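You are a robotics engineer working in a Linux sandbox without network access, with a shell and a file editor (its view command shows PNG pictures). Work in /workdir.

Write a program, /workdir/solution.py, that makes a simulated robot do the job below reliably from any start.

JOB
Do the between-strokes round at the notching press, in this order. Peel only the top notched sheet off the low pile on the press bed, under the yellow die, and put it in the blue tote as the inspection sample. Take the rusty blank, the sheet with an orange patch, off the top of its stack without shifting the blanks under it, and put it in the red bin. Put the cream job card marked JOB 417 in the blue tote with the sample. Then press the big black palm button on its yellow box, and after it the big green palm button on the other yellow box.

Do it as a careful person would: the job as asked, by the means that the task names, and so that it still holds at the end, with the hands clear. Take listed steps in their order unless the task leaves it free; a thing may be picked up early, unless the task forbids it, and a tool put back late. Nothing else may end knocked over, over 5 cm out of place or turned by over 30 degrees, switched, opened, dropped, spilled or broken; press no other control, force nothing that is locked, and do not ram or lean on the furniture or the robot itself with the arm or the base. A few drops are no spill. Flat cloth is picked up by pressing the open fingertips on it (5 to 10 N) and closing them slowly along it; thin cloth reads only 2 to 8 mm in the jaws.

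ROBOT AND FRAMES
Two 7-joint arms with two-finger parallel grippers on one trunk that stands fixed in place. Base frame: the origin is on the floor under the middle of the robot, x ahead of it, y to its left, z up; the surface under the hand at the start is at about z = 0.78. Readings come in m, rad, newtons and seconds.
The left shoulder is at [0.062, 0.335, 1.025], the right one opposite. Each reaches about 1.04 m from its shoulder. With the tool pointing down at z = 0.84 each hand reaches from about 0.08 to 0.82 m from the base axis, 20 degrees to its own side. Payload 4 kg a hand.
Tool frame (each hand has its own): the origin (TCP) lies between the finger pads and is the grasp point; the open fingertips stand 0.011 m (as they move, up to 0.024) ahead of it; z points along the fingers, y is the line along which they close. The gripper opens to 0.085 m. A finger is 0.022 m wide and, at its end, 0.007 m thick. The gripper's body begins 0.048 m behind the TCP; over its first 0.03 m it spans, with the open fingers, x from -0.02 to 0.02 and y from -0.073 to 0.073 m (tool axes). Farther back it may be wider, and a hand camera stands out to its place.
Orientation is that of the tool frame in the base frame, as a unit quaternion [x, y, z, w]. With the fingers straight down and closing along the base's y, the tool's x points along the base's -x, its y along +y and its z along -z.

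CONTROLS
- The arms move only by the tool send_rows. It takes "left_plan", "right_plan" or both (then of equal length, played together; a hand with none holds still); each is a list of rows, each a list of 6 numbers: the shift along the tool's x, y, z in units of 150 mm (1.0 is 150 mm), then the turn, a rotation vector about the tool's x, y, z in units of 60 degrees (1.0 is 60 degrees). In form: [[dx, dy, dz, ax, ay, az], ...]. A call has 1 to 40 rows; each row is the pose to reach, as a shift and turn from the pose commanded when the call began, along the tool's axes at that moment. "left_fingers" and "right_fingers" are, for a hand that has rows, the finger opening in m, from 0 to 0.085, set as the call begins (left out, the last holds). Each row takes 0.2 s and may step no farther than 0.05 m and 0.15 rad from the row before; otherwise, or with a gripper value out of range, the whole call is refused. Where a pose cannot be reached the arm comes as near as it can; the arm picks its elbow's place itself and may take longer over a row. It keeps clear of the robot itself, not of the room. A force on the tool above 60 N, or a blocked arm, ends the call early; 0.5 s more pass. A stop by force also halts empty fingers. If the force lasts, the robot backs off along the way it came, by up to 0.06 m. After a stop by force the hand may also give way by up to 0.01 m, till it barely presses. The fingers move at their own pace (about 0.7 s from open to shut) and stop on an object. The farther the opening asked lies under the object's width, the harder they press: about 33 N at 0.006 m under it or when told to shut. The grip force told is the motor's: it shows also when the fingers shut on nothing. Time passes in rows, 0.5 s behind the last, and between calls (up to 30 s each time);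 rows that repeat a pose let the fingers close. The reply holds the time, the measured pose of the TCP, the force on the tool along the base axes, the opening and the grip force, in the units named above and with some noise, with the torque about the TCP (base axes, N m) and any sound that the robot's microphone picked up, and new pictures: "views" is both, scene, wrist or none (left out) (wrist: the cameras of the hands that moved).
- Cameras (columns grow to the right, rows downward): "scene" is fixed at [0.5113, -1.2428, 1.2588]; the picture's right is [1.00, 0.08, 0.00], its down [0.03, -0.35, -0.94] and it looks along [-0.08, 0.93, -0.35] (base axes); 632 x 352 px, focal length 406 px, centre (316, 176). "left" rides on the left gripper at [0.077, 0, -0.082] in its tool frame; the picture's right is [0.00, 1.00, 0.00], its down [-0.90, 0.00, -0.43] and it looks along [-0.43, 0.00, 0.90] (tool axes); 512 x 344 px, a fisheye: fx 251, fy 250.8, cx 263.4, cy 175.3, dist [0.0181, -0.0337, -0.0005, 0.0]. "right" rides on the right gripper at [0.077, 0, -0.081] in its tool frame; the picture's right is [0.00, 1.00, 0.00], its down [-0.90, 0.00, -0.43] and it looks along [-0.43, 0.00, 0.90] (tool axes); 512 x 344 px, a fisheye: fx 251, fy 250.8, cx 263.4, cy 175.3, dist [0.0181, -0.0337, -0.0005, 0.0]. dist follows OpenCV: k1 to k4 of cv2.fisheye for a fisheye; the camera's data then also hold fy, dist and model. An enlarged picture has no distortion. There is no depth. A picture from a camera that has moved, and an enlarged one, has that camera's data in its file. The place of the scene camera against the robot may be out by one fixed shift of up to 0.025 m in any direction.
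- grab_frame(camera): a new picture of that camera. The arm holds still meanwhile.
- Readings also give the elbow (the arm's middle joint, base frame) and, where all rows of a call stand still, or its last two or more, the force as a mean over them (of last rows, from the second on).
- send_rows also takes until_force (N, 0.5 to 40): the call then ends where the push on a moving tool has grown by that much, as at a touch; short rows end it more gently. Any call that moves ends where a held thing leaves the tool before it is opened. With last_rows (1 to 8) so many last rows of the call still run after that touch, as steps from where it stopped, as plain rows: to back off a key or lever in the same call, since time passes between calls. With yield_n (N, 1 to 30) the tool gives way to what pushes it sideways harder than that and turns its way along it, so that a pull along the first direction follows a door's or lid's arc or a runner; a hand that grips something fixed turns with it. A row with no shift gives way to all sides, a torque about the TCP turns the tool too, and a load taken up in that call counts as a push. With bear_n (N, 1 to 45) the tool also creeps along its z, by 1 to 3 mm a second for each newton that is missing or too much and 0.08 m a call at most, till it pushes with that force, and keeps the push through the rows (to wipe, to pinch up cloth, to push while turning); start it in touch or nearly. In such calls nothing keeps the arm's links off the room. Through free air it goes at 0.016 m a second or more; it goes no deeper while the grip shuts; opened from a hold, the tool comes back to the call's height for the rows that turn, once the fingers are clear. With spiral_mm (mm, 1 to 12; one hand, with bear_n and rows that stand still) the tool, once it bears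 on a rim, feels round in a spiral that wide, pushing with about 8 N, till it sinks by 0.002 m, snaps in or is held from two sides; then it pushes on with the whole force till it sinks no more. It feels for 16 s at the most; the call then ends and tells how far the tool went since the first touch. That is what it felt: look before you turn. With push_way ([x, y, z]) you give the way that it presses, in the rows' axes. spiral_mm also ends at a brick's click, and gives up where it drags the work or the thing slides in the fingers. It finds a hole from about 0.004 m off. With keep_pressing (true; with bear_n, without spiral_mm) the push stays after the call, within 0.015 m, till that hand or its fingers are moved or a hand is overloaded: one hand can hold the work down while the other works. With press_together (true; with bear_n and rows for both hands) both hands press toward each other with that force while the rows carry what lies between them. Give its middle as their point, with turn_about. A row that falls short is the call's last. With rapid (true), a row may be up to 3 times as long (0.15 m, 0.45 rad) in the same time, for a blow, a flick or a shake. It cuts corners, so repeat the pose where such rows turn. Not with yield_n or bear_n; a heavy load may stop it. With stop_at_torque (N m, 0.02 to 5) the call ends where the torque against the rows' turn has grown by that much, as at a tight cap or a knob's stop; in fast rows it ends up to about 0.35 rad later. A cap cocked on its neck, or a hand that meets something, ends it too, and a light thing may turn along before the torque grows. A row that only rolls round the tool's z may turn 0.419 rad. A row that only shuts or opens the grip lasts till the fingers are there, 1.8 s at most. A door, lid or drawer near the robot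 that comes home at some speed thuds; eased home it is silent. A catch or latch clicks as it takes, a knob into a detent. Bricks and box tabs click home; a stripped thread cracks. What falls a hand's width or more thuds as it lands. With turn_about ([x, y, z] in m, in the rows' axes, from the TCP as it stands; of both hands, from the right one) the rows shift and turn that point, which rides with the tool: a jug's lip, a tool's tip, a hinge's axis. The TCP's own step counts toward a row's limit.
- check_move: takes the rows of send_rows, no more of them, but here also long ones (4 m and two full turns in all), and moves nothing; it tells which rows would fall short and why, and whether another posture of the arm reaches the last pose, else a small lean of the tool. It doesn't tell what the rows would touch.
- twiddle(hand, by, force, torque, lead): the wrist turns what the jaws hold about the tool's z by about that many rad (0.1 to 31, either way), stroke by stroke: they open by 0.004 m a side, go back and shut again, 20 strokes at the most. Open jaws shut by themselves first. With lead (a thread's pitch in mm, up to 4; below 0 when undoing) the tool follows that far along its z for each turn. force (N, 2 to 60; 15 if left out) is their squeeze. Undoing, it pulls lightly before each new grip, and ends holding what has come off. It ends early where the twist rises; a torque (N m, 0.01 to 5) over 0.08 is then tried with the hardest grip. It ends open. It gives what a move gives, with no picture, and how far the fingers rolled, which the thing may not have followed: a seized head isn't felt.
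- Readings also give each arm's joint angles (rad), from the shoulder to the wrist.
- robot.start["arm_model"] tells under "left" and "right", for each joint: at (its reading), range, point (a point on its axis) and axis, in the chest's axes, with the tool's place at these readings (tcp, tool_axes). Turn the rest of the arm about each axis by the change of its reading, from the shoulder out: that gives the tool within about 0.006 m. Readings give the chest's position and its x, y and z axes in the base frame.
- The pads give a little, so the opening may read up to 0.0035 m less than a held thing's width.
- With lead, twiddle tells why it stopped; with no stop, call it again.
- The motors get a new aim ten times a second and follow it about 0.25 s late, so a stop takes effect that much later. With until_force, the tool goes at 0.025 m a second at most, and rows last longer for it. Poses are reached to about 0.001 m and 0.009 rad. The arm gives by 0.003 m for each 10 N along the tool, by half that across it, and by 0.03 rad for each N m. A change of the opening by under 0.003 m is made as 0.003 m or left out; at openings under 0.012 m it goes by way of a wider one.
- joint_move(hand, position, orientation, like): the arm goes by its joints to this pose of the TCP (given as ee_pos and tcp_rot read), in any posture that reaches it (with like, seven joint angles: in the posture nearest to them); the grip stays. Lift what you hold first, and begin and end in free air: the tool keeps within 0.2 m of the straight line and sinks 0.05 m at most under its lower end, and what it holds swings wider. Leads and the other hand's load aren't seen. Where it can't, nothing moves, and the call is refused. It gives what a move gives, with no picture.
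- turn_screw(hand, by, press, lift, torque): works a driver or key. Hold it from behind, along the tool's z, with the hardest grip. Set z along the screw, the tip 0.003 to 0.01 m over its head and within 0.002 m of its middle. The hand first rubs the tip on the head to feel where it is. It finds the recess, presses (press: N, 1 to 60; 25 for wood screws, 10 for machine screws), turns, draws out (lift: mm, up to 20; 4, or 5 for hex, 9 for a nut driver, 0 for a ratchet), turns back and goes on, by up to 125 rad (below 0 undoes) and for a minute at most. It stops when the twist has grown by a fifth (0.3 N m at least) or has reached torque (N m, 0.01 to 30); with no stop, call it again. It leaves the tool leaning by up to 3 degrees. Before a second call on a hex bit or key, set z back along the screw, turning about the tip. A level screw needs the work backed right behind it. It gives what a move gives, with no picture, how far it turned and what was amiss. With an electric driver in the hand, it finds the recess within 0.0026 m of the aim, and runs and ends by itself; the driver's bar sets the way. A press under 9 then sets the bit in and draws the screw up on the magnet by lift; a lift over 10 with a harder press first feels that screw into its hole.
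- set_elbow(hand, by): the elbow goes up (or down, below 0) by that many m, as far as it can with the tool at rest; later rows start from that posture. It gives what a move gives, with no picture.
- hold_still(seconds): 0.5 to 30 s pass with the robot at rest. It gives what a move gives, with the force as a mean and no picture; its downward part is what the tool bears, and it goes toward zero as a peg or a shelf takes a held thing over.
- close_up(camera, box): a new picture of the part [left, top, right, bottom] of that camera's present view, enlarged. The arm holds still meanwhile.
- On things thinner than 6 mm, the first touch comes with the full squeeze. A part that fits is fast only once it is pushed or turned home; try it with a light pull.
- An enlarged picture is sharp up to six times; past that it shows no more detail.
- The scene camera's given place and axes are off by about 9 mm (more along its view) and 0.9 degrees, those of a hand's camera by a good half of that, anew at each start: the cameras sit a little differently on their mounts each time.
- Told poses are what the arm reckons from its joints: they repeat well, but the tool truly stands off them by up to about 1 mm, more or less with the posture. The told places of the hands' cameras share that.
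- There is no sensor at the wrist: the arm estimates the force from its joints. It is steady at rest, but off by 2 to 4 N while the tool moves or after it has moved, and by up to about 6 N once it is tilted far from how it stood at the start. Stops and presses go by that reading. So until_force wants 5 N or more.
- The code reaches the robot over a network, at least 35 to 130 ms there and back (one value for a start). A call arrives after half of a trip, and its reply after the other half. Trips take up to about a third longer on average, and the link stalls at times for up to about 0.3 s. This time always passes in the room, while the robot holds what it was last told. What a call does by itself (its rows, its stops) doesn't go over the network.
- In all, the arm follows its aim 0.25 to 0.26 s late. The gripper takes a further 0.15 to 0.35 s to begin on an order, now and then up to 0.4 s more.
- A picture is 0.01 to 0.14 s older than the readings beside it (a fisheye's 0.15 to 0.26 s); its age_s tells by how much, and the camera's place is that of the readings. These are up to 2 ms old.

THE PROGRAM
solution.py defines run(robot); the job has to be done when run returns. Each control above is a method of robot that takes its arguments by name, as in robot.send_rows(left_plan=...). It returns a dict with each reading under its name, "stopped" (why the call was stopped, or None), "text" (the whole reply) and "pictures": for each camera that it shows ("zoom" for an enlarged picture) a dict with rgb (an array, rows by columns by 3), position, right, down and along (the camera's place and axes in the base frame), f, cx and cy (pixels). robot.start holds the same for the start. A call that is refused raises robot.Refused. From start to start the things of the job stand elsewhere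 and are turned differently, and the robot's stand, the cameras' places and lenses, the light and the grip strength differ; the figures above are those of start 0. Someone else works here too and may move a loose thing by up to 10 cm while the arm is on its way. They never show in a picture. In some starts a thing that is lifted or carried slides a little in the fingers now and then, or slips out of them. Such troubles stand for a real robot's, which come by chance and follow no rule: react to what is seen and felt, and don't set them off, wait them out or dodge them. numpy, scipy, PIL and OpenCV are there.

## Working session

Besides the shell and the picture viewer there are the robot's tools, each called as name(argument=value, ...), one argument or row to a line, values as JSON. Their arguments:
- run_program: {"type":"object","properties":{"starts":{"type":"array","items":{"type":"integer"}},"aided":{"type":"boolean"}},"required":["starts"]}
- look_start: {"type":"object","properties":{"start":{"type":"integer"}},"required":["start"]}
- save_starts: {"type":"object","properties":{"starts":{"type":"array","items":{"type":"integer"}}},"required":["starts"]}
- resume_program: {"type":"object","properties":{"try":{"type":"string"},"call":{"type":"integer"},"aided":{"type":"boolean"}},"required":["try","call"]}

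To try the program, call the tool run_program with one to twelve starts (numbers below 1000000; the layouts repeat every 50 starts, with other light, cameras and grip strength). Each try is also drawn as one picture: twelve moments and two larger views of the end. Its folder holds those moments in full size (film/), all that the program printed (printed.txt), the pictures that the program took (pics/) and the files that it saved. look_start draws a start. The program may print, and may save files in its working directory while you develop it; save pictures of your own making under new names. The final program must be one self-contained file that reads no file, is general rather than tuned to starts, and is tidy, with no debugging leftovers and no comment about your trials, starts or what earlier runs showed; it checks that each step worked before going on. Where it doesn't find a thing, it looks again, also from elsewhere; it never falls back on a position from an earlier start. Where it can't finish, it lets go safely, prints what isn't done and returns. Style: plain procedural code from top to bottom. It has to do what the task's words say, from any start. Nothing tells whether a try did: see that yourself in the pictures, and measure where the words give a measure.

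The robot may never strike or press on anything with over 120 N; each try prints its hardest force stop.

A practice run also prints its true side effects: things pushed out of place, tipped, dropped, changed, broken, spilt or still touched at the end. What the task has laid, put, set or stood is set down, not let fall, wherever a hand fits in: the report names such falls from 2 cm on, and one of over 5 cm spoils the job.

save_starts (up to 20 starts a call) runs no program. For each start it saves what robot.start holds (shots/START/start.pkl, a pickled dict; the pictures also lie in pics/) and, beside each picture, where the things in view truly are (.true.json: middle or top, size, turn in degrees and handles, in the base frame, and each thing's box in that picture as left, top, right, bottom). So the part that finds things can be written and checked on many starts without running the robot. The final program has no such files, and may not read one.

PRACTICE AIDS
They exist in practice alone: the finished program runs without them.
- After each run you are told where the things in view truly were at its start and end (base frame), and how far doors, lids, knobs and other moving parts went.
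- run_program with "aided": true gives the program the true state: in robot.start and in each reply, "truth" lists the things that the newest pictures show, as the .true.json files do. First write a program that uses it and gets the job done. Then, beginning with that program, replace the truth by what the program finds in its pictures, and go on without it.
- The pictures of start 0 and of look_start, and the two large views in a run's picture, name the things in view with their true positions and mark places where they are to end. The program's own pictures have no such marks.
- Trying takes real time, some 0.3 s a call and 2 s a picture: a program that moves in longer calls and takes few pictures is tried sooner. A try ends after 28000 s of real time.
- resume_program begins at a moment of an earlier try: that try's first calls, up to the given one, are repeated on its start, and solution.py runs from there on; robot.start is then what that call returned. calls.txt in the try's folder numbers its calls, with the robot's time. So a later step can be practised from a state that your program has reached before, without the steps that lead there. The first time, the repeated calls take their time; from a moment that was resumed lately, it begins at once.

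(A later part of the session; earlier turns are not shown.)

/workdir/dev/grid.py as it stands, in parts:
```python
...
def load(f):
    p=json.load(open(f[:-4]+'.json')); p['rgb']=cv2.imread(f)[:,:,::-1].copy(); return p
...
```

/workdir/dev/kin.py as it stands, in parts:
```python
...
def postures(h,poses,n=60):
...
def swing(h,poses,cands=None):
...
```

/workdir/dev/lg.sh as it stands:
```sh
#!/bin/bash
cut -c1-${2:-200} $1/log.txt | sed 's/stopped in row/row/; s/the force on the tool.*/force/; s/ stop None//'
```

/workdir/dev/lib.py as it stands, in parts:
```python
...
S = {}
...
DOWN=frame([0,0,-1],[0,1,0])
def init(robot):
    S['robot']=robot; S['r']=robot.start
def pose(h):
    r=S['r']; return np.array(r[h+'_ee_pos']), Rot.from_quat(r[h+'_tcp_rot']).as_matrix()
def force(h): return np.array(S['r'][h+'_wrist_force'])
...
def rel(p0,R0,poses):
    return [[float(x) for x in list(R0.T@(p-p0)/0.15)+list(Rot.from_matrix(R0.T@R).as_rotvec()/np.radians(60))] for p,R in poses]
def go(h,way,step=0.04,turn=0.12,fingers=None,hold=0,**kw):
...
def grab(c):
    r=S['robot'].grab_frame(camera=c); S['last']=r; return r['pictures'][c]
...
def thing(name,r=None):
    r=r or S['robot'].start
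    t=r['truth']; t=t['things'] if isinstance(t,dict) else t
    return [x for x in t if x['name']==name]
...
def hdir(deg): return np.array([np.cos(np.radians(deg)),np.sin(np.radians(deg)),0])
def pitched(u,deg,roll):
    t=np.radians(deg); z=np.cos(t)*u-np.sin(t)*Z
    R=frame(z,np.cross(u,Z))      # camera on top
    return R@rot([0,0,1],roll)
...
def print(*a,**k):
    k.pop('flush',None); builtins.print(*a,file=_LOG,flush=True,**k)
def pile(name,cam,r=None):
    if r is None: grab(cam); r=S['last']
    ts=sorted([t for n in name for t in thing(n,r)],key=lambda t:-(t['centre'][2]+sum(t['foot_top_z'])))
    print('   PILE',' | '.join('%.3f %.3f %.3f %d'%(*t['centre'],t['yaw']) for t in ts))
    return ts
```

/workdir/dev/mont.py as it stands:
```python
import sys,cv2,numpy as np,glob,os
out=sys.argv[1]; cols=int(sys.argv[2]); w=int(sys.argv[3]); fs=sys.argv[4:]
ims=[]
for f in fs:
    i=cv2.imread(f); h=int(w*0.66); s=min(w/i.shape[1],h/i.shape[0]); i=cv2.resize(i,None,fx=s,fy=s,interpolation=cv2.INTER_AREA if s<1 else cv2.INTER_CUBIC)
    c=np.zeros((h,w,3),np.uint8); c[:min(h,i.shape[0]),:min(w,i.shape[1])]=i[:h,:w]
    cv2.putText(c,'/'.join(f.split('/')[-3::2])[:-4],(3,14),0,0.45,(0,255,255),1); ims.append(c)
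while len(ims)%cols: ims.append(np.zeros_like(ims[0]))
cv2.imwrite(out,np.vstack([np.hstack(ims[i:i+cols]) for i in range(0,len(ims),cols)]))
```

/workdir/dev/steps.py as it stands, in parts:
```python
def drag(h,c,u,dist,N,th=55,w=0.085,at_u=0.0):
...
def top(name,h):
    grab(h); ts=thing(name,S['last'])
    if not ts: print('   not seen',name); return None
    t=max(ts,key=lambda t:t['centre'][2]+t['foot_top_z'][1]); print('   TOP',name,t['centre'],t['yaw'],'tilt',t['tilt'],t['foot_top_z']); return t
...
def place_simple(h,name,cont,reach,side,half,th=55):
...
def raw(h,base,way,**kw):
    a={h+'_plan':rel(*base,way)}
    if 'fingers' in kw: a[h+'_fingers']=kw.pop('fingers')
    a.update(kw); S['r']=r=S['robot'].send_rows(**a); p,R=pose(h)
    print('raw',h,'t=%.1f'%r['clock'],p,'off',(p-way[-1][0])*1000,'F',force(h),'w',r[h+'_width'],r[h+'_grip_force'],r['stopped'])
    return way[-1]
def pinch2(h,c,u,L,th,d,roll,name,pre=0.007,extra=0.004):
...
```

View /tmp/m.png

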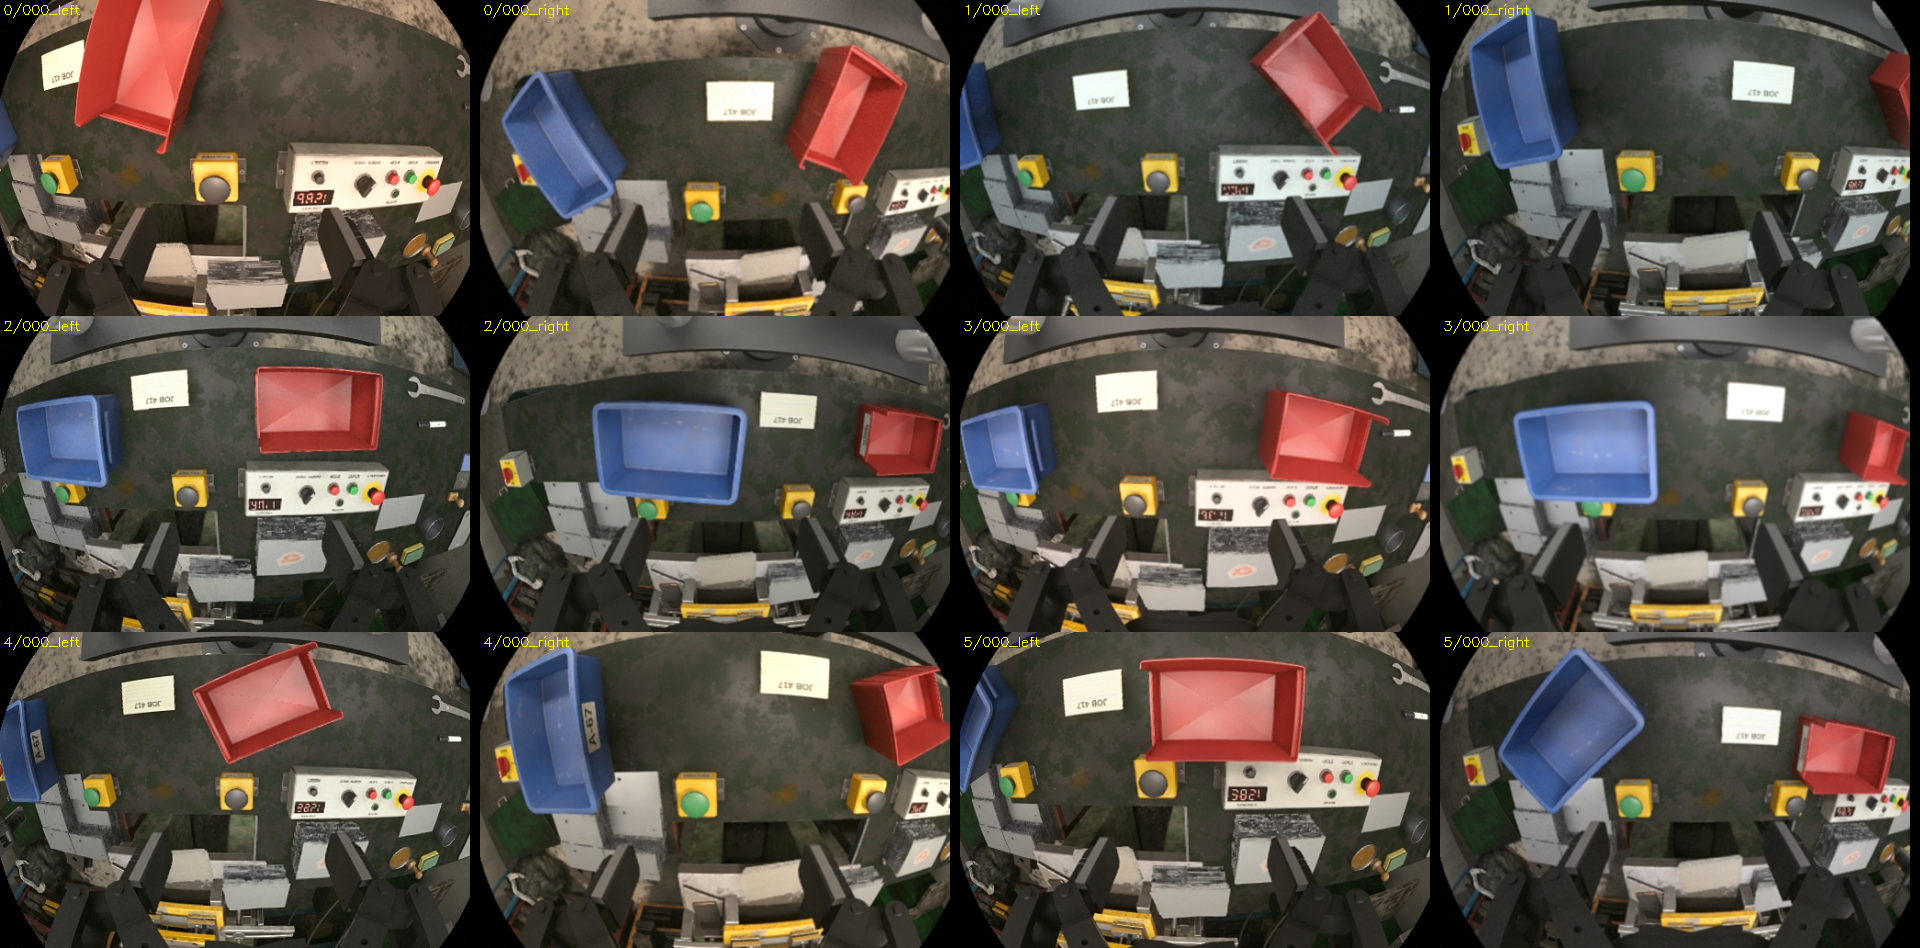

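```bash
cd /workdir; cat > dev/e10.py <<'EOF'
def run(robot):
    init(robot)
    h='right'; name='job card'
    swing('left',[(np.array([0.35,0.5,1.15]),DOWN)])
    t=thing(name)[0]; c=np.array(t['centre'])
    hd=90 if c[1]>-0.15 else 0
    u=hdir(hd); L=0.076 if hd in (0,180) else 0.127; w=0.06 if L<0.1 else 0.03
    R=pitched(u,60,0); th=46
    seq=[(c-0.1*u+0.2*Z,R),(c,R),(c-0.1*u+0.05*Z,R)]
    best=[(postures(h,seq+[(c-0.07*u,pitched(u,th,roll))]),roll) for roll in (90,-90)]
    cs,roll=min([b for b in best if b[0]],key=lambda b:b[0][0][0])
    swing(h,seq,cs)
    pile([name,'sanding block'],h)
    print(robot.check_move(right_plan=rel(*pose(h),seq[1:]+[(c-0.07*u,pitched(u,th,roll))])))
    drag(h,c+0.001*Z,u,0.020,5,th=60,w=w,at_u=0.01 if L<0.1 else 0)
    t=top(name,h); c=np.array(t['centre'])
    pinch2(h,c,u,L,th,0.022,roll,name,pre=0.005)
    p,R=pose(h)
    go(h,[(p+0.02*Z,R),(p+0.25*Z,R)],step=0.03,hold=1)
    t=top(name,h); p,R=pose(h); loc=R.T@(t['centre']-p); print(loc)
    place_simple(h,name,'dispatch tote',loc[2]+L/2,loc[0],0.06,62)
    print(S['r']['text'])
    for nm in ['black palm button','green palm button']:
        b=np.array(thing(nm)[0]['centre'])
        swing(h,[(b+0.25*Z,DOWN),(b+0.03*Z,DOWN)])
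        go(h,[(b+(0.024+0.025)*Z,DOWN)],fingers=0,hold=2)
        grab(h)
        cmd=pose(h)
        for k in range(14):
            cmd=raw(h,cmd,[(cmd[0]-(0.008 if k==0 else 0.002)*Z,DOWN)]*3)
            print('    ',[x['now'] for x in thing(nm,S['r'])],S['r']['text'][-150:] if 'lick' in S['r']['text'] else '')
            if force(h)[2]>30: break
        grab(h); print(thing(nm,S['last']))
        go(h,[(b+0.25*Z,DOWN)])
EOF
cat dev/lib.py dev/kin.py dev/steps.py dev/e10.py > solution.py
```

```text
(no output)
```

run_program(
  starts=[1,0],
  aided=true,
)

```text
start 1: the program ran to its end; ended at 122 s after 72 calls; force stops 0; side effects: none; picture: runs/013_start1/film.png
truly, at the start (base frame, m): notched sheet middle [0.819, -0.153, 0.787], turned -77.0 degrees; dispatch tote middle [0.33, -0.59, 0.84], turned 8.0 degrees; rusty blank middle [0.702, 0.284, 0.88], turned -90.0 degrees; reject bin middle [0.316, 0.354, 0.842], turned 137.0 degrees; job card middle [0.338, -0.09, 0.811], turned -90.0 degrees; black palm button middle [0.535, 0.03, 0.849], slid to -0.0 (shut 0.0, open 0.006); green palm button middle [0.535, -0.35, 0.849], slid to -0.0 (shut 0.0, open 0.006); counter reset button middle [0.515, 0.205, 0.852], slid to -0.0 (shut 0.0, open 0.005); sanding block middle [0.338, -0.09, 0.795], turned -90.0 degrees; mode selector middle [0.53, 0.3, 0.854], turned to 0.0 degrees (shut 0.0, open 60.0); stop button middle [0.52, 0.365, 0.852], slid to -0.0 (shut 0.0, open 0.005)
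truly, at the end (base frame, m): notched sheet middle [0.819, -0.153, 0.787], turned -77.0 degrees; dispatch tote middle [0.33, -0.59, 0.84], turned 8.0 degrees; rusty blank middle [0.702, 0.284, 0.88], turned -90.0 degrees; reject bin middle [0.316, 0.354, 0.842], turned 137.0 degrees; job card middle [0.333, -0.604, 0.785], turned 97.0 degrees; black palm button middle [0.535, 0.03, 0.849], slid to -0.0 (shut 0.0, open 0.006); green palm button middle [0.535, -0.35, 0.849], slid to -0.0 (shut 0.0, open 0.006); emergency stop knob middle [0.535, 0.48, 0.869], slid to 0.0 (shut 0.0, open 0.008); start button middle [0.52, 0.415, 0.852], slid to -0.0 (shut 0.0, open 0.005); stop button middle [0.52, 0.365, 0.852], slid to -0.0 (shut 0.0, open 0.005); mode selector middle [0.53, 0.3, 0.854], turned to 0.0 degrees (shut 0.0, open 60.0); marker pen middle [0.35, 0.7, 0.789], turned -82.0 degrees; shank nut middle [0.939, -0.199, 1.039], turned to 0.0 degrees (shut 0.0, open 360.0); big spanner middle [0.255, 0.724, 0.785], turned -88.0 degrees
truly, parts that move: black palm button slides from 0 (shut) to 6 (open) mm: -0 at the start, -0 to 6 on the way, -0 at the end; green palm button slides from 0 (shut) to 6 (open) mm: -0 at the start, -0 to 6 on the way, -0 at the end; counter reset button slides from 0 (shut) to 5 (open) mm: -0 at the start, -0 to -0 on the way, -0 at the end; mode selector turns from 0 (shut) to 60 (open) degrees: 0 at the start, 0 to 0 on the way, 0 at the end; stop button slides from 0 (shut) to 5 (open) mm: -0 at the start, -0 to -0 on the way, -0 at the end; emergency stop knob slides from 0 (shut) to 8 (open) mm: 0 at the start, 0 to 0 on the way, 0 at the end; start button slides from 0 (shut) to 5 (open) mm: -0 at the start, -0 to -0 on the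 way, -0 at the end; mains isolator turns from 0 (shut) to 90 (open) degrees: 90 at the start, 90 to 90 on the way, 90 at the end

start 0: the program crashed; ended at 15 s after 1 calls; force stops 0; side effects: none; picture: runs/013_start0/film.png
truly, at the start (base frame, m): notched sheet middle [0.869, -0.153, 0.787], turned -77.0 degrees; dispatch tote middle [0.415, -0.668, 0.84], turned 27.0 degrees; rusty blank middle [0.752, 0.284, 0.88], turned -90.0 degrees; reject bin middle [0.361, -0.059, 0.842], turned 71.0 degrees; job card middle [0.35, -0.267, 0.811], turned -90.0 degrees; black palm button middle [0.585, 0.03, 0.849], slid to -0.0 (shut 0.0, open 0.006); green palm button middle [0.585, -0.35, 0.849], slid to -0.0 (shut 0.0, open 0.006); counter reset button middle [0.565, 0.205, 0.852], slid to -0.0 (shut 0.0, open 0.005); mode selector middle [0.58, 0.3, 0.854], turned to 0.0 degrees (shut 0.0, open 60.0); sanding block middle [0.35, -0.267, 0.795], turned -90.0 degrees; stop button middle [0.57, 0.365, 0.852], slid to -0.0 (shut 0.0, open 0.005); steel blank middle [0.752, 0.284, 0.879], turned -91.0 degrees; steel blank middle [0.752, 0.284, 0.878], turned -91.0 degrees; steel blank middle [0.751, 0.285, 0.875], turned -92.0 degrees; steel blank middle [0.752, 0.285, 0.876], turned -91.0 degrees; start button middle [0.57, 0.415, 0.852], slid to -0.0 (shut 0.0, open 0.005)
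truly, at the end (base frame, m): notched sheet middle [0.869, -0.153, 0.787], turned -77.0 degrees; dispatch tote middle [0.415, -0.668, 0.84], turned 27.0 degrees; rusty blank middle [0.752, 0.284, 0.88], turned -90.0 degrees; reject bin middle [0.361, -0.059, 0.842], turned 71.0 degrees; job card middle [0.35, -0.267, 0.811], turned -90.0 degrees; black palm button middle [0.585, 0.03, 0.849], slid to -0.0 (shut 0.0, open 0.006); green palm button middle [0.585, -0.35, 0.849], slid to -0.0 (shut 0.0, open 0.006); emergency stop knob middle [0.585, 0.48, 0.869], slid to 0.0 (shut 0.0, open 0.008); sanding block middle [0.35, -0.267, 0.795], turned -90.0 degrees; start button middle [0.57, 0.415, 0.852], slid to -0.0 (shut 0.0, open 0.005); stop button middle [0.57, 0.365, 0.852], slid to -0.0 (shut 0.0, open 0.005); marker pen middle [0.4, 0.7, 0.789], turned -82.0 degrees; mode selector middle [0.58, 0.3, 0.854], turned to 0.0 degrees (shut 0.0, open 60.0); big spanner middle [0.305, 0.724, 0.785], turned -88.0 degrees
truly, parts that move: black palm button slides from 0 (shut) to 6 (open) mm: -0 at the start, -0 to -0 on the way, -0 at the end; green palm button slides from 0 (shut) to 6 (open) mm: -0 at the start, -0 to -0 on the way, -0 at the end; counter reset button slides from 0 (shut) to 5 (open) mm: -0 at the start, -0 to -0 on the way, -0 at the end; mode selector turns from 0 (shut) to 60 (open) degrees: 0 at the start, 0 to 0 on the way, 0 at the end; stop button slides from 0 (shut) to 5 (open) mm: -0 at the start, -0 to -0 on the way, -0 at the end; start button slides from 0 (shut) to 5 (open) mm: -0 at the start, -0 to -0 on the way, -0 at the end; emergency stop knob slides from 0 (shut) to 8 (open) mm: 0 at the start, 0 to 0 on the way, 0 at the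 end
Traceback (most recent call last):
  File "solution.py", line 249, in run
    cs,roll=min([b for b in best if b[0]],key=lambda b:b[0][0][0])
            ~~~^^^^^^^^^^^^^^^^^^^^^^^^^^^^^^^^^^^^^^^^^^^^^^^^^^^
ValueError: min() iterable argument is empty
```

```bash
cd /workdir; dev/lg.sh runs/013_start1 220
```

```text
swing left t=15.4 cost 1.09 [-0.11  0.04  0.45  1.48 -0.02  1.62 -2.58] [ 0.007  0.045  0.581  1.485 -0.026  1.618 -2.566] err 0.5 w 0.0851 None
swing right t=19.2 cost 1.38 [-0.75  0.06 -0.72  2.08 -0.55  1.1   1.88] [-0.803  0.07  -0.778  2.079 -0.541  1.098  1.871] err 0.4 w 0.0851 None
   PILE 0.338 -0.090 0.811 -90 | 0.338 -0.090 0.795 -90
{'stopped': None, 'text': 'every row is in reach', 'every row is in reach': '', 'truth': [{'name': 'notched sheet', 'centre': [0.819, -0.153, 0.787], 'size': [0.185, 0.12, 0.001], 'yaw': -77.0, 'tilt': 0, 'foot_top_z': [
go right t=21.7 [ 0.3384 -0.0926  0.8448] err 1.3mm F [ 0.1  0.6 -0.1] w 0.0301 0.1
go right t=23.5 [ 0.339  -0.0933  0.8383] err 8.4mm F [-0.3  1.1  1. ] w 0.0301 0.0 stop row 6 (right hand): force
tip [ 0.339  -0.091   0.8123]
go right t=24.9 [ 0.3386 -0.0926  0.8379] err 0.9mm F [-0.4  0.1  7. ] w 0.0304 0.3
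go right t=27.0 [ 0.3384 -0.1123  0.838 ] err 0.4mm F [0.9 3.8 4.5] w 0.0304 0.9
go right t=28.8 [ 0.3385 -0.1325  0.9066] err 1.4mm F [0.8 1.9 0. ] w 0.0301 0.1
   TOP job card [0.338, -0.108, 0.811] -90.0 tilt 0 [0.81, 0.812]
go right t=32.2 [ 0.3369 -0.2088  0.8631] err 1.3mm F [0.3 1.  1.3] w 0.0301 0.0
[-0.663  0.578 -0.443  2.344 -0.86   0.686  1.049]
go right t=34.2 [ 0.3384 -0.1672  0.8243] err 0.9mm F [-0.6  0.9  2.3] w 0.0301 0.0
go right t=36.1 [ 0.3386 -0.1683  0.8169] err 7.2mm F [-0.3  1.1  4.3] w 0.0304 1.4 stop row 7 (right hand): force
touch at [ 0.6    -0.5928 -0.8119]
raw right t=37.3 [ 0.3385 -0.1685  0.8157] off [-0.1 -0.2  3.8] F [ 0.4 -0.1 14.1] w 0.0323 3.8 None
   TOP job card [0.338, -0.108, 0.811] -90.0 tilt 0 [0.81, 0.812]
raw right t=39.0 [ 0.338  -0.1655  0.8193] off [-0.6  2.8  7.4] F [ 1.3  2.4 23.1] w 0.0216 20.1 None
   TOP job card [0.337, -0.109, 0.811] -90.0 tilt 0 [0.81, 0.812]
raw right t=40.4 [ 0.3383 -0.1642  0.8403] off [-0.15    0.4603  1.3235] F [0.8 0.9 5.3] w 0.0147 20.0 None
   TOP job card [0.338, -0.106, 0.822] -90.0 tilt 11 [0.808, 0.835]
raw right t=42.2 [ 0.3386 -0.1533  0.8756] off [ 0.375  -0.4924  1.563 ] F [2.  0.6 5.2] w 0.0064 18.8 None
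   TOP job card [0.338, -0.099, 0.84] -90.0 tilt 30 [0.808, 0.873]
raw right t=44.0 [ 0.3385 -0.1298  0.9039] off [ 0.5     0.4585 -0.0477] F [-1.1  2.3 -0.4] w 0.0024 14.3 None
   TOP job card [0.338, -0.084, 0.857] -90.0 tilt 46 [0.811, 0.904]
RESULT job card 46 in hand [-0.0003 -0.0006  0.0656] depth 0.02216060246367372
go right t=46.7 [ 0.3377 -0.1301  1.1536] err 0.9mm F [1.1 1.5 0.4] w 0.0024 14.3
   TOP job card [0.337, -0.084, 1.106] -90.0 tilt 46 [1.06, 1.153]
[-0.0005 -0.0002  0.0663]
90 90 0.5198253498951089
90 -90 0.6847516475185473
-90 90 0.9285099696981323
-90 -90 0.3485331655450431
swing right t=51.0 cost 0.35 [-1.37  0.09 -0.77  1.62  0.2   1.33  0.71] [-1.3    0.087 -0.689  1.623  0.183  1.335  0.719] err 0.7 w 0.0024 None
   TOP job card [0.332, -0.598, 1.037] 100.0 tilt 100 [0.974, 1.1]
go right t=54.3 [ 0.3314 -0.5952  0.912 ] err 0.5mm F [ 1.1 -0.7  0. ] w 0.0024 14.5
go right t=56.9 [ 0.3306 -0.5917  0.8986] err 10.4mm F [ 0.5  1.  -0.3] w 0.0024 14.1 stop row 10 (right hand): force
   TOP job card [0.335, -0.621, 0.841] 98.0 tilt 117 [0.784, 0.898]
go right t=58.8 [ 0.3306 -0.5917  0.8986] err 0.0mm F [ 0.8  0.5 -1.2] w 0.02 0.2
   TOP job card [0.334, -0.617, 0.839] 98.0 tilt 121 [0.784, 0.894]
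go right t=61.8 [ 0.3267 -0.5648  1.1018] err 0.3mm F [ 1.2 -2.3 -0.6] w 0.02 0.1
   TOP job card [0.333, -0.604, 0.785] 97.0 tilt 180 [0.784, 0.786]
clock: 61.8
left_ee_pos: [0.3503, 0.5002, 1.1503]
left_tcp_rot: [0.002, 1.0, -0.001, 0.001]
left_wrist_force: [-0.7, 0.8, -0.4]
left_ft_torque: [-0.27, -0.09, -0.17]
left_width: 0.0851
left_grip_force: 0.0
left_joint angles: [0.007, 0.045, 0.581, 1.485, -0.026, 1.618, -2.566]
left_elbow: [0.082, 0.336, 1.4449]
right_ee_pos: [0.3267, -0.5648, 1.1018]
right_tcp_rot: [0.969, 0.066, 0.018, 0.236]
right_wrist_force: [1.2, -2.3, -0.6]
right_ft_torque: [0.08, 0.29, -0.09]
right_width: 0.02
right_grip_force: 0.1
right_joint angles: [-0.798, -0.101, -0.377, 1.878, 0.403, 1.126, 0.422]
right_elbow: [0.0239, -0.3018, 1.443]
right joints allow a turn about the tool's z of: [5.236, -2.618]
chest position: [-0.0, 0.0001, 1.0248]
chest axes: [[1.0, 0.0, 0.0], [0.0, 1.0, 0.0], [0.0, 0.0, 1.0]]
swing right t=68.6 cost 2.10 [ 0.64  0.77 -0.02  0.54  0.01  1.83  2.49] [ 0.637  0.764 -0.038  0.55   0.028  1.824  2.482] err 0.4 w 0.02 None
go right t=70.8 [0.5348 0.0288 0.8975] err 1.3mm F [ 0.3 -0.1 -0.7] w 0.0 16.0
raw right t=72.0 [0.535  0.0293 0.8899] off [0.2 0.5 0.4] F [ 0.6 -0.8 -0.5] w 0.0 16.1 None
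     [-0.0] 
raw right t=73.2 [0.5348 0.0292 0.8882] off [0.  0.4 0.7] F [ 0.7 -0.8  0.1] w 0.0 16.5 None
     [-0.0] 
raw right t=74.3 [0.534  0.029  0.8859] off [-0.8  0.2  0.4] F [ 0.2 -0.8 -0.3] w 0.0 16.1 None
     [-0.0] 
raw right t=75.5 [0.5344 0.0292 0.8839] off [-0.4  0.4  0.4] F [-0.2 -1.  -0.6] w 0.0 16.0 None
     [-0.0] 
raw right t=76.7 [0.5342 0.029  0.8819] off [-0.6  0.2  0.4] F [ 0.  -0.3 -1. ] w 0.0 15.8 None
     [-0.0] 
raw right t=77.8 [0.5348 0.0292 0.8809] off [0.  0.4 1.4] F [ 0.6 -0.7  1.5] w 0.0 10.0 None
     [0.0005] 
raw right t=79.0 [0.5345 0.0291 0.8791] off [-0.3  0.3  1.6] F [ 0.1 -0.7  2.6] w 0.0 10.1 None
     [0.002] 
raw right t=80.1 [0.5345 0.0293 0.8783] off [-0.3  0.5  2.8] F [-0.4 -1.1  3.7] w 0.0 10.2 None
     [0.0029] 
raw right t=81.3 [0.5345 0.0292 0.8769] off [-0.3  0.4  3.4] F [-0.5 -1.1  4.6] w 0.0 9.6 None
     [0.0041] 's z of: [6.109, -1.047]
chest position: [-0.0001, 0.0001, 1.0248]
chest axes: [[1.0, 0.0, 0.0001], [0.0, 1.0, 0.0], [-0.0001, 0.0, 1.0]]
heard: click
raw right t=82.5 [0.5345 0.0293 0.8758] off [-0.3  0.5  4.3] F [-1.6 -2.   5.8] w 0.0 10.5 None
     [0.0055] 
raw right t=83.6 [0.5346 0.0291 0.8752] off [-0.2  0.3  5.7] F [-2.7 -2.8  8.7] w 0.0 10.1 None
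     [0.006] 
raw right t=84.8 [0.5346 0.0291 0.8752] off [-0.2  0.3  7.7] F [-3.5 -3.3 10.9] w 0.0 10.1 None
     [0.006] 
raw right t=86.0 [0.5346 0.029  0.8751] off [-0.2  0.2  9.6] F [-4.3 -3.9 13.8] w 0.0 10.4 None
     [0.006] 
raw right t=87.1 [0.5346 0.029  0.8751] off [-0.2  0.2 11.6] F [-5.3 -4.6 16.8] w 0.0 10.1 None
     [0.006] 
[{'name': 'black palm button', 'centre': [0.535, 0.03, 0.843], 'moves': 'slides', 'axis': [0.0, 0.0, -1.0], 'now': 0.006, 'shut_open': [0.0, 0.006]}]
go right t=89.0 [0.5354 0.03   1.0877] err 11.3mm F [ 1.3 -0.1 -1.9] w 0.0 15.9
swing right t=101.8 cost 1.39 [ 2.43 -0.62  1.88  1.22 -2.55 -1.68 -0.41] [ 2.409 -0.653  1.81   1.227 -2.503 -1.703 -0.445] err 0.4 w 0.0 None
go right t=104.0 [ 0.5353 -0.3498  0.8981] err 0.4mm F [ 0.1 -0.2 -0.8] w 0.0 16.2
raw right t=105.2 [ 0.5346 -0.3498  0.89  ] off [-0.7  0.  -0.1] F [ 0.  -0.2  0.2] w 0.0 16.4 None
     [-0.0] 
raw right t=106.4 [ 0.5346 -0.3501  0.8881] off [-0.7 -0.3  0. ] F [ 0.1 -1.1  0.1] w 0.0 16.3 None
     [-0.0] 
raw right t=107.5 [ 0.5346 -0.3498  0.886 ] off [-0.7  0.  -0.1] F [ 0.3 -0.9 -0.3] w 0.0 16.5 None
     [-0.0] 
raw right t=108.7 [ 0.5345 -0.3498  0.8842] off [-0.8  0.   0.1] F [ 0.4 -1.   0. ] w 0.0 16.4 None
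     [-0.0] 
raw right t=109.8 [ 0.5345 -0.3501  0.8821] off [-0.8 -0.3  0. ] F [-0.1 -0.6 -0.4] w 0.0 16.8 None
     [-0.0] 
raw right t=111.0 [ 0.5347 -0.3501  0.8811] off [-0.6 -0.3  1. ] F [ 1.1 -0.8  2.1] w 0.0 10.1 None
     [0.0008] 
raw right t=112.2 [ 0.5347 -0.3501  0.8794] off [-0.6 -0.3  1.3] F [ 0.5 -0.5  3.5] w 0.0 10.1 None
     [0.0024] 
raw right t=113.3 [ 0.5349 -0.35    0.8782] off [-0.4 -0.2  2.1] F [0.3 0.1 4.4] w 0.0 9.7 None
     [0.0035] 
raw right t=114.5 [ 0.5349 -0.3501  0.8768] off [-0.4 -0.3  2.7] F [0.2 0.1 5.9] w 0.0 10.3 None
     [0.0049] : [2.967, -4.014]
chest position: [-0.0001, 0.0002, 1.0248]
chest axes: [[1.0, 0.0, 0.0001], [0.0, 1.0, -0.0001], [-0.0001, 0.0001, 1.0]]
heard: click
raw right t=115.6 [ 0.5349 -0.35    0.8757] off [-0.4 -0.2  3.6] F [-0.5  0.3  7.9] w 0.0 10.1 None
     [0.006] 
raw right t=116.8 [ 0.5349 -0.35    0.8756] off [-0.4 -0.2  5.5] F [-1.5 -0.2 12.6] w 0.0 10.2 None
     [0.006] 
raw right t=118.0 [ 0.5349 -0.35    0.8755] off [-0.4 -0.2  7.4] F [-2.  -0.3 14.8] w 0.0 10.3 None
     [0.006] 
raw right t=119.1 [ 0.5349 -0.35    0.8755] off [-0.4 -0.2  9.4] F [-3.2 -0.5 18.7] w 0.0 9.9 None
     [0.006] 
raw right t=120.3 [ 0.5349 -0.3499  0.8754] off [-0.4 -0.1 11.3] F [-4.  -0.9 22.8] w 0.0 10.6 None
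     [0.006] 
[{'name': 'green palm button', 'centre': [0.535, -0.35, 0.843], 'moves': 'slides', 'axis': [0.0, 0.0, -1.0], 'now': 0.006, 'shut_open': [0.0, 0.006]}]
go right t=122.1 [ 0.5352 -0.3511  1.0881] err 11.0mm F [ 0.7  0.2 -1.3] w 0.0 16.2
```

View /workdir/runs/013_start1/film.png

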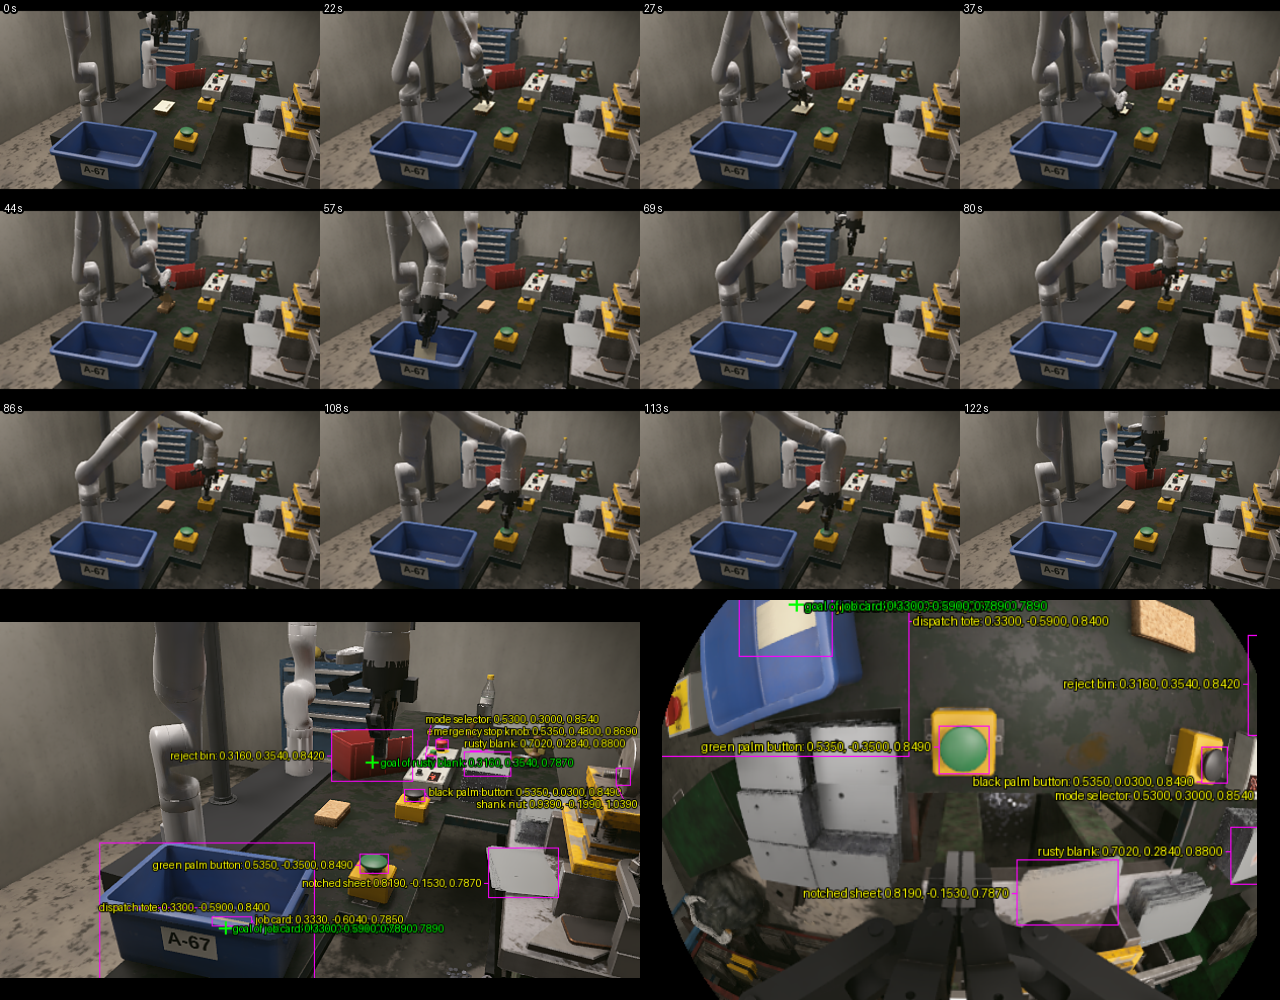

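```bash
cd /workdir; python3 -c "
import pickle,numpy as np
np.set_printoptions(precision=3,suppress=True,linewidth=150)
st=pickle.load(open('shots/0/start.pkl','rb'))
print(st.keys())
for h in ('left','right'):
    m=st['arm_model'][h]
    for k in m: print(h,k,np.array(m[k]).tolist())
for s in range(0,50,4):
    st=pickle.load(open(f'shots/{s}/start.pkl','rb'))
    print(s,st['left_ee_pos'],st['right_ee_pos'],st['left_tcp_rot'],np.array(st['left_joint angles']),np.array(st['right_joint angles']),st['chest position'])
"; grep -n "joint_move" runs/013_start1/calls.txt | cut -c1-200
```

```text
dict_keys(['stopped', 'text', 'clock', 'left_ee_pos', 'left_tcp_rot', 'left_wrist_force', 'left_ft_torque', 'left_width', 'left_grip_force', 'left_joint angles', 'left_elbow', 'right_ee_pos', 'right_tcp_rot', 'right_wrist_force', 'right_ft_torque', 'right_width', 'right_grip_force', 'right_joint angles', 'right_elbow', 'chest position', 'chest axes', 'pictures', 'arm_model'])
left at [0.35308, 0.40876, -0.36704, 1.20812, 0.14382, 1.54828, 2.44556]
left range [[-3.05433, 3.05433], [-2.19911, 2.19911], [-3.05433, 3.05433], [0.03491, 2.53073], [-3.05433, 3.05433], [-2.04204, 2.04204], [-3.05433, 3.05433]]
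left point [[0.06, 0.33, -0.1284], [0.0619, 0.335, 0.0], [0.1425, 0.3121, 0.193], [0.217, 0.2783, 0.387], [0.3729, 0.14, 0.3835], [0.4542, 0.072, 0.3812], [0.4543, 0.0718, 0.2138]]
left axis [[0.0, 0.0, -1.0], [0.3458, 0.9383, 0.0], [0.373, -0.1375, 0.9176], [0.6318, 0.7619, -0.1426], [0.7677, -0.6405, -0.0213], [0.6407, 0.7678, 0.0006], [0.0014, -0.0003, -1.0]]
left slides [False, False, False, False, False, False, False]
left tcp [0.4545, 0.0718, 0.0717]
left tool_axes [[-1.0, -0.0007, -0.0014], [-0.0007, 1.0, -0.0003], [0.0014, -0.0003, -1.0]]
right at [1.88199, -0.50388, 1.05994, 1.54689, 0.44942, 1.83068, 2.38744]
right range [[-3.05433, 3.05433], [-2.19911, 2.19911], [-3.05433, 3.05433], [0.03491, 2.53073], [-3.05433, 3.05433], [-2.04204, 2.04204], [-3.05433, 3.05433]]
right point [[0.06, -0.33, -0.1284], [0.0651, -0.3284, 0.0], [0.1023, -0.4231, 0.1842], [0.1289, -0.5161, 0.3711], [0.2709, -0.3741, 0.4274], [0.3453, -0.3037, 0.4546], [0.3449, -0.3034, 0.2871]]
right axis [[0.0, 0.0, 1.0], [-0.952, -0.3062, 0.0], [-0.1479, 0.4597, -0.8757], [-0.6994, 0.5775, 0.4212], [-0.7026, -0.6635, -0.2569], [-0.6869, 0.7268, 0.0015], [0.0012, -0.001, 1.0]]
right slides [False, False, False, False, False, False, False]
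right tcp [0.3448, -0.3033, 0.1451]
right tool_axes [[-1.0, -0.003, 0.0012], [-0.003, 1.0, 0.001], [-0.0012, 0.001, -1.0]]
0 [0.4546, 0.0719, 1.0966] [0.3448, -0.3032, 1.1699] [0.0, 1.0, 0.0, 0.001] [ 0.353  0.408 -0.367  1.208  0.143  1.548  2.445] [ 1.881 -0.504  1.059  1.546  0.449  1.831  2.388] [-0.0, 0.0001, 1.025]
4 [0.3762, -0.0045, 1.2261] [0.4145, -0.352, 1.1457] [0.0, 1.0, 0.0, 0.0] [ 0.902  0.421  0.199  0.737 -0.089  1.99   2.386] [ 2.021 -0.595  1.299  1.464  0.59   1.81   2.522] [0.0001, 0.0001, 1.0248]
8 [0.3758, 0.0241, 1.2258] [0.4033, -0.3659, 1.1415] [0.0, 1.0, 0.0, 0.0] [ 0.775  0.358  0.017  0.833 -0.005  1.951  2.379] [ 1.93  -0.583  1.271  1.506  0.567  1.785  2.562] [-0.0001, -0.0001, 1.0247]
12 [0.4558, 0.0608, 1.1286] [0.3807, -0.2584, 1.1277] [0.001, 1.0, 0.001, -0.001] [ 0.435  0.422 -0.283  1.072  0.115  1.662  2.461] [ 2.14  -0.515  1.272  1.592  0.494  1.696  2.299] [-0.0003, 0.0001, 1.0249]
16 [0.3415, 0.1588, 1.1851] [0.3269, -0.1874, 1.1991] [-0.004, 1.0, -0.001, -0.003] [ 0.567  0.047  0.033  1.367 -0.007  1.731  2.599] [ 0.71  -0.019  0.218  1.388  0.005  1.773  2.648] [-0.0001, -0.0001, 1.0249]
20 [0.3235, 0.1921, 1.1955] [0.3486, -0.1407, 1.1851] [-0.001, 1.0, 0.0, 0.0] [ 0.475 -0.026 -0.002  1.407  0.     1.761  2.663] [ 0.569  0.084 -0.009  1.326  0.     1.731  2.566] [-0.0001, -0.0001, 1.025]
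24 [0.3464, 0.1467, 1.1861] [0.4333, -0.1543, 1.1405] [0.0, 1.0, 0.0, 0.0] [ 0.513  0.073 -0.059  1.335  0.005  1.733  2.571] [-0.01   0.297 -0.649  1.265  0.176  1.637  2.538] [-0.0001, -0.0001, 1.0247]
28 [0.4597, 0.0216, 1.1595] [0.4329, -0.4716, 1.0962] [0.0, 1.0, 0.0, 0.0] [ 0.536  0.506 -0.26   0.836  0.129  1.81   2.407] [ 0.349  0.267  0.958  1.487 -0.218  1.499 -2.532] [0.0002, 0.0001, 1.0248]
32 [0.3577, 0.1182, 1.1841] [0.382, -0.2561, 1.1646] [0.0, 1.0, 0.0, 0.0] [ 0.44   0.14  -0.216  1.269  0.031  1.737  2.492] [-0.899  0.356 -1.604  1.41   0.361  1.733  2.496] [0.0, 0.0003, 1.025]
36 [0.4267, 0.1701, 1.0965] [0.3326, -0.1756, 1.1874] [0.001, 1.0, 0.0, 0.0] [ 0.028  0.244 -0.501  1.447  0.117  1.48   2.616] [0.555 0.007 0.045 1.4   0.    1.735 2.63 ] [0.0001, -0.0002, 1.0248]
40 [0.4429, 0.1225, 1.0958] [0.3865, -0.2501, 1.1219] [0.001, 1.0, 0.0, 0.0] [ 0.218  0.323 -0.401  1.337  0.124  1.508  2.534] [-0.883  0.382 -1.583  1.536  0.382  1.606  2.456] [0.0001, -0.0001, 1.0249]
44 [0.4513, 0.089, 1.0962] [0.3369, -0.1669, 1.1924] [0.0, 1.0, 0.0, 0.0] [ 0.286  0.384 -0.414  1.253  0.152  1.534  2.463] [ 0.513  0.026 -0.017  1.363  0.002  1.747  2.616] [0.0001, 0.0001, 1.0247]
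48 [0.5404, 0.0545, 1.096] [0.4543, -0.4321, 1.1259] [0.0, 1.0, 0.0, 0.0] [ 0.412  0.628 -0.258  0.836  0.152  1.693  2.539] [ 0.415  0.281  0.937  1.37  -0.225  1.6   -2.646] [-0.0001, 0.0, 1.0247]
1:1 15.4 s joint_move
2:2 19.2 s joint_move
26:26 51.0 s joint_move
35:35 68.6 s joint_move
54:54 101.8 s joint_move
```

```bash
cd /workdir; ls runs/012_start1/pics/*.png | xargs -n1 basename | tr '\n' ' '; python3 dev/mont.py /tmp/m.png 2 900 runs/012_start1/pics/003_right.png runs/012_start1/pics/011_right.png $(ls runs/012_start1/pics/*_left.png | sed -n '2p;3p')
```

```text
000_left.png 000_right.png 000_scene.png 003_right.png 011_right.png 017_right.png 019_right.png 022_right.png 024_right.png 027_right.png 029_right.png 030_right.png 033_right.png 037_right.png 039_right.png 041_right.png 044_left.png 052_left.png 058_left.png 060_left.png 063_left.png 065_left.png 067_left.png 070_left.png 071_left.png 074_left.png 077_left.png 080_left.png 082_left.png 085_right.png 092_scene.png 093_right.png 
```

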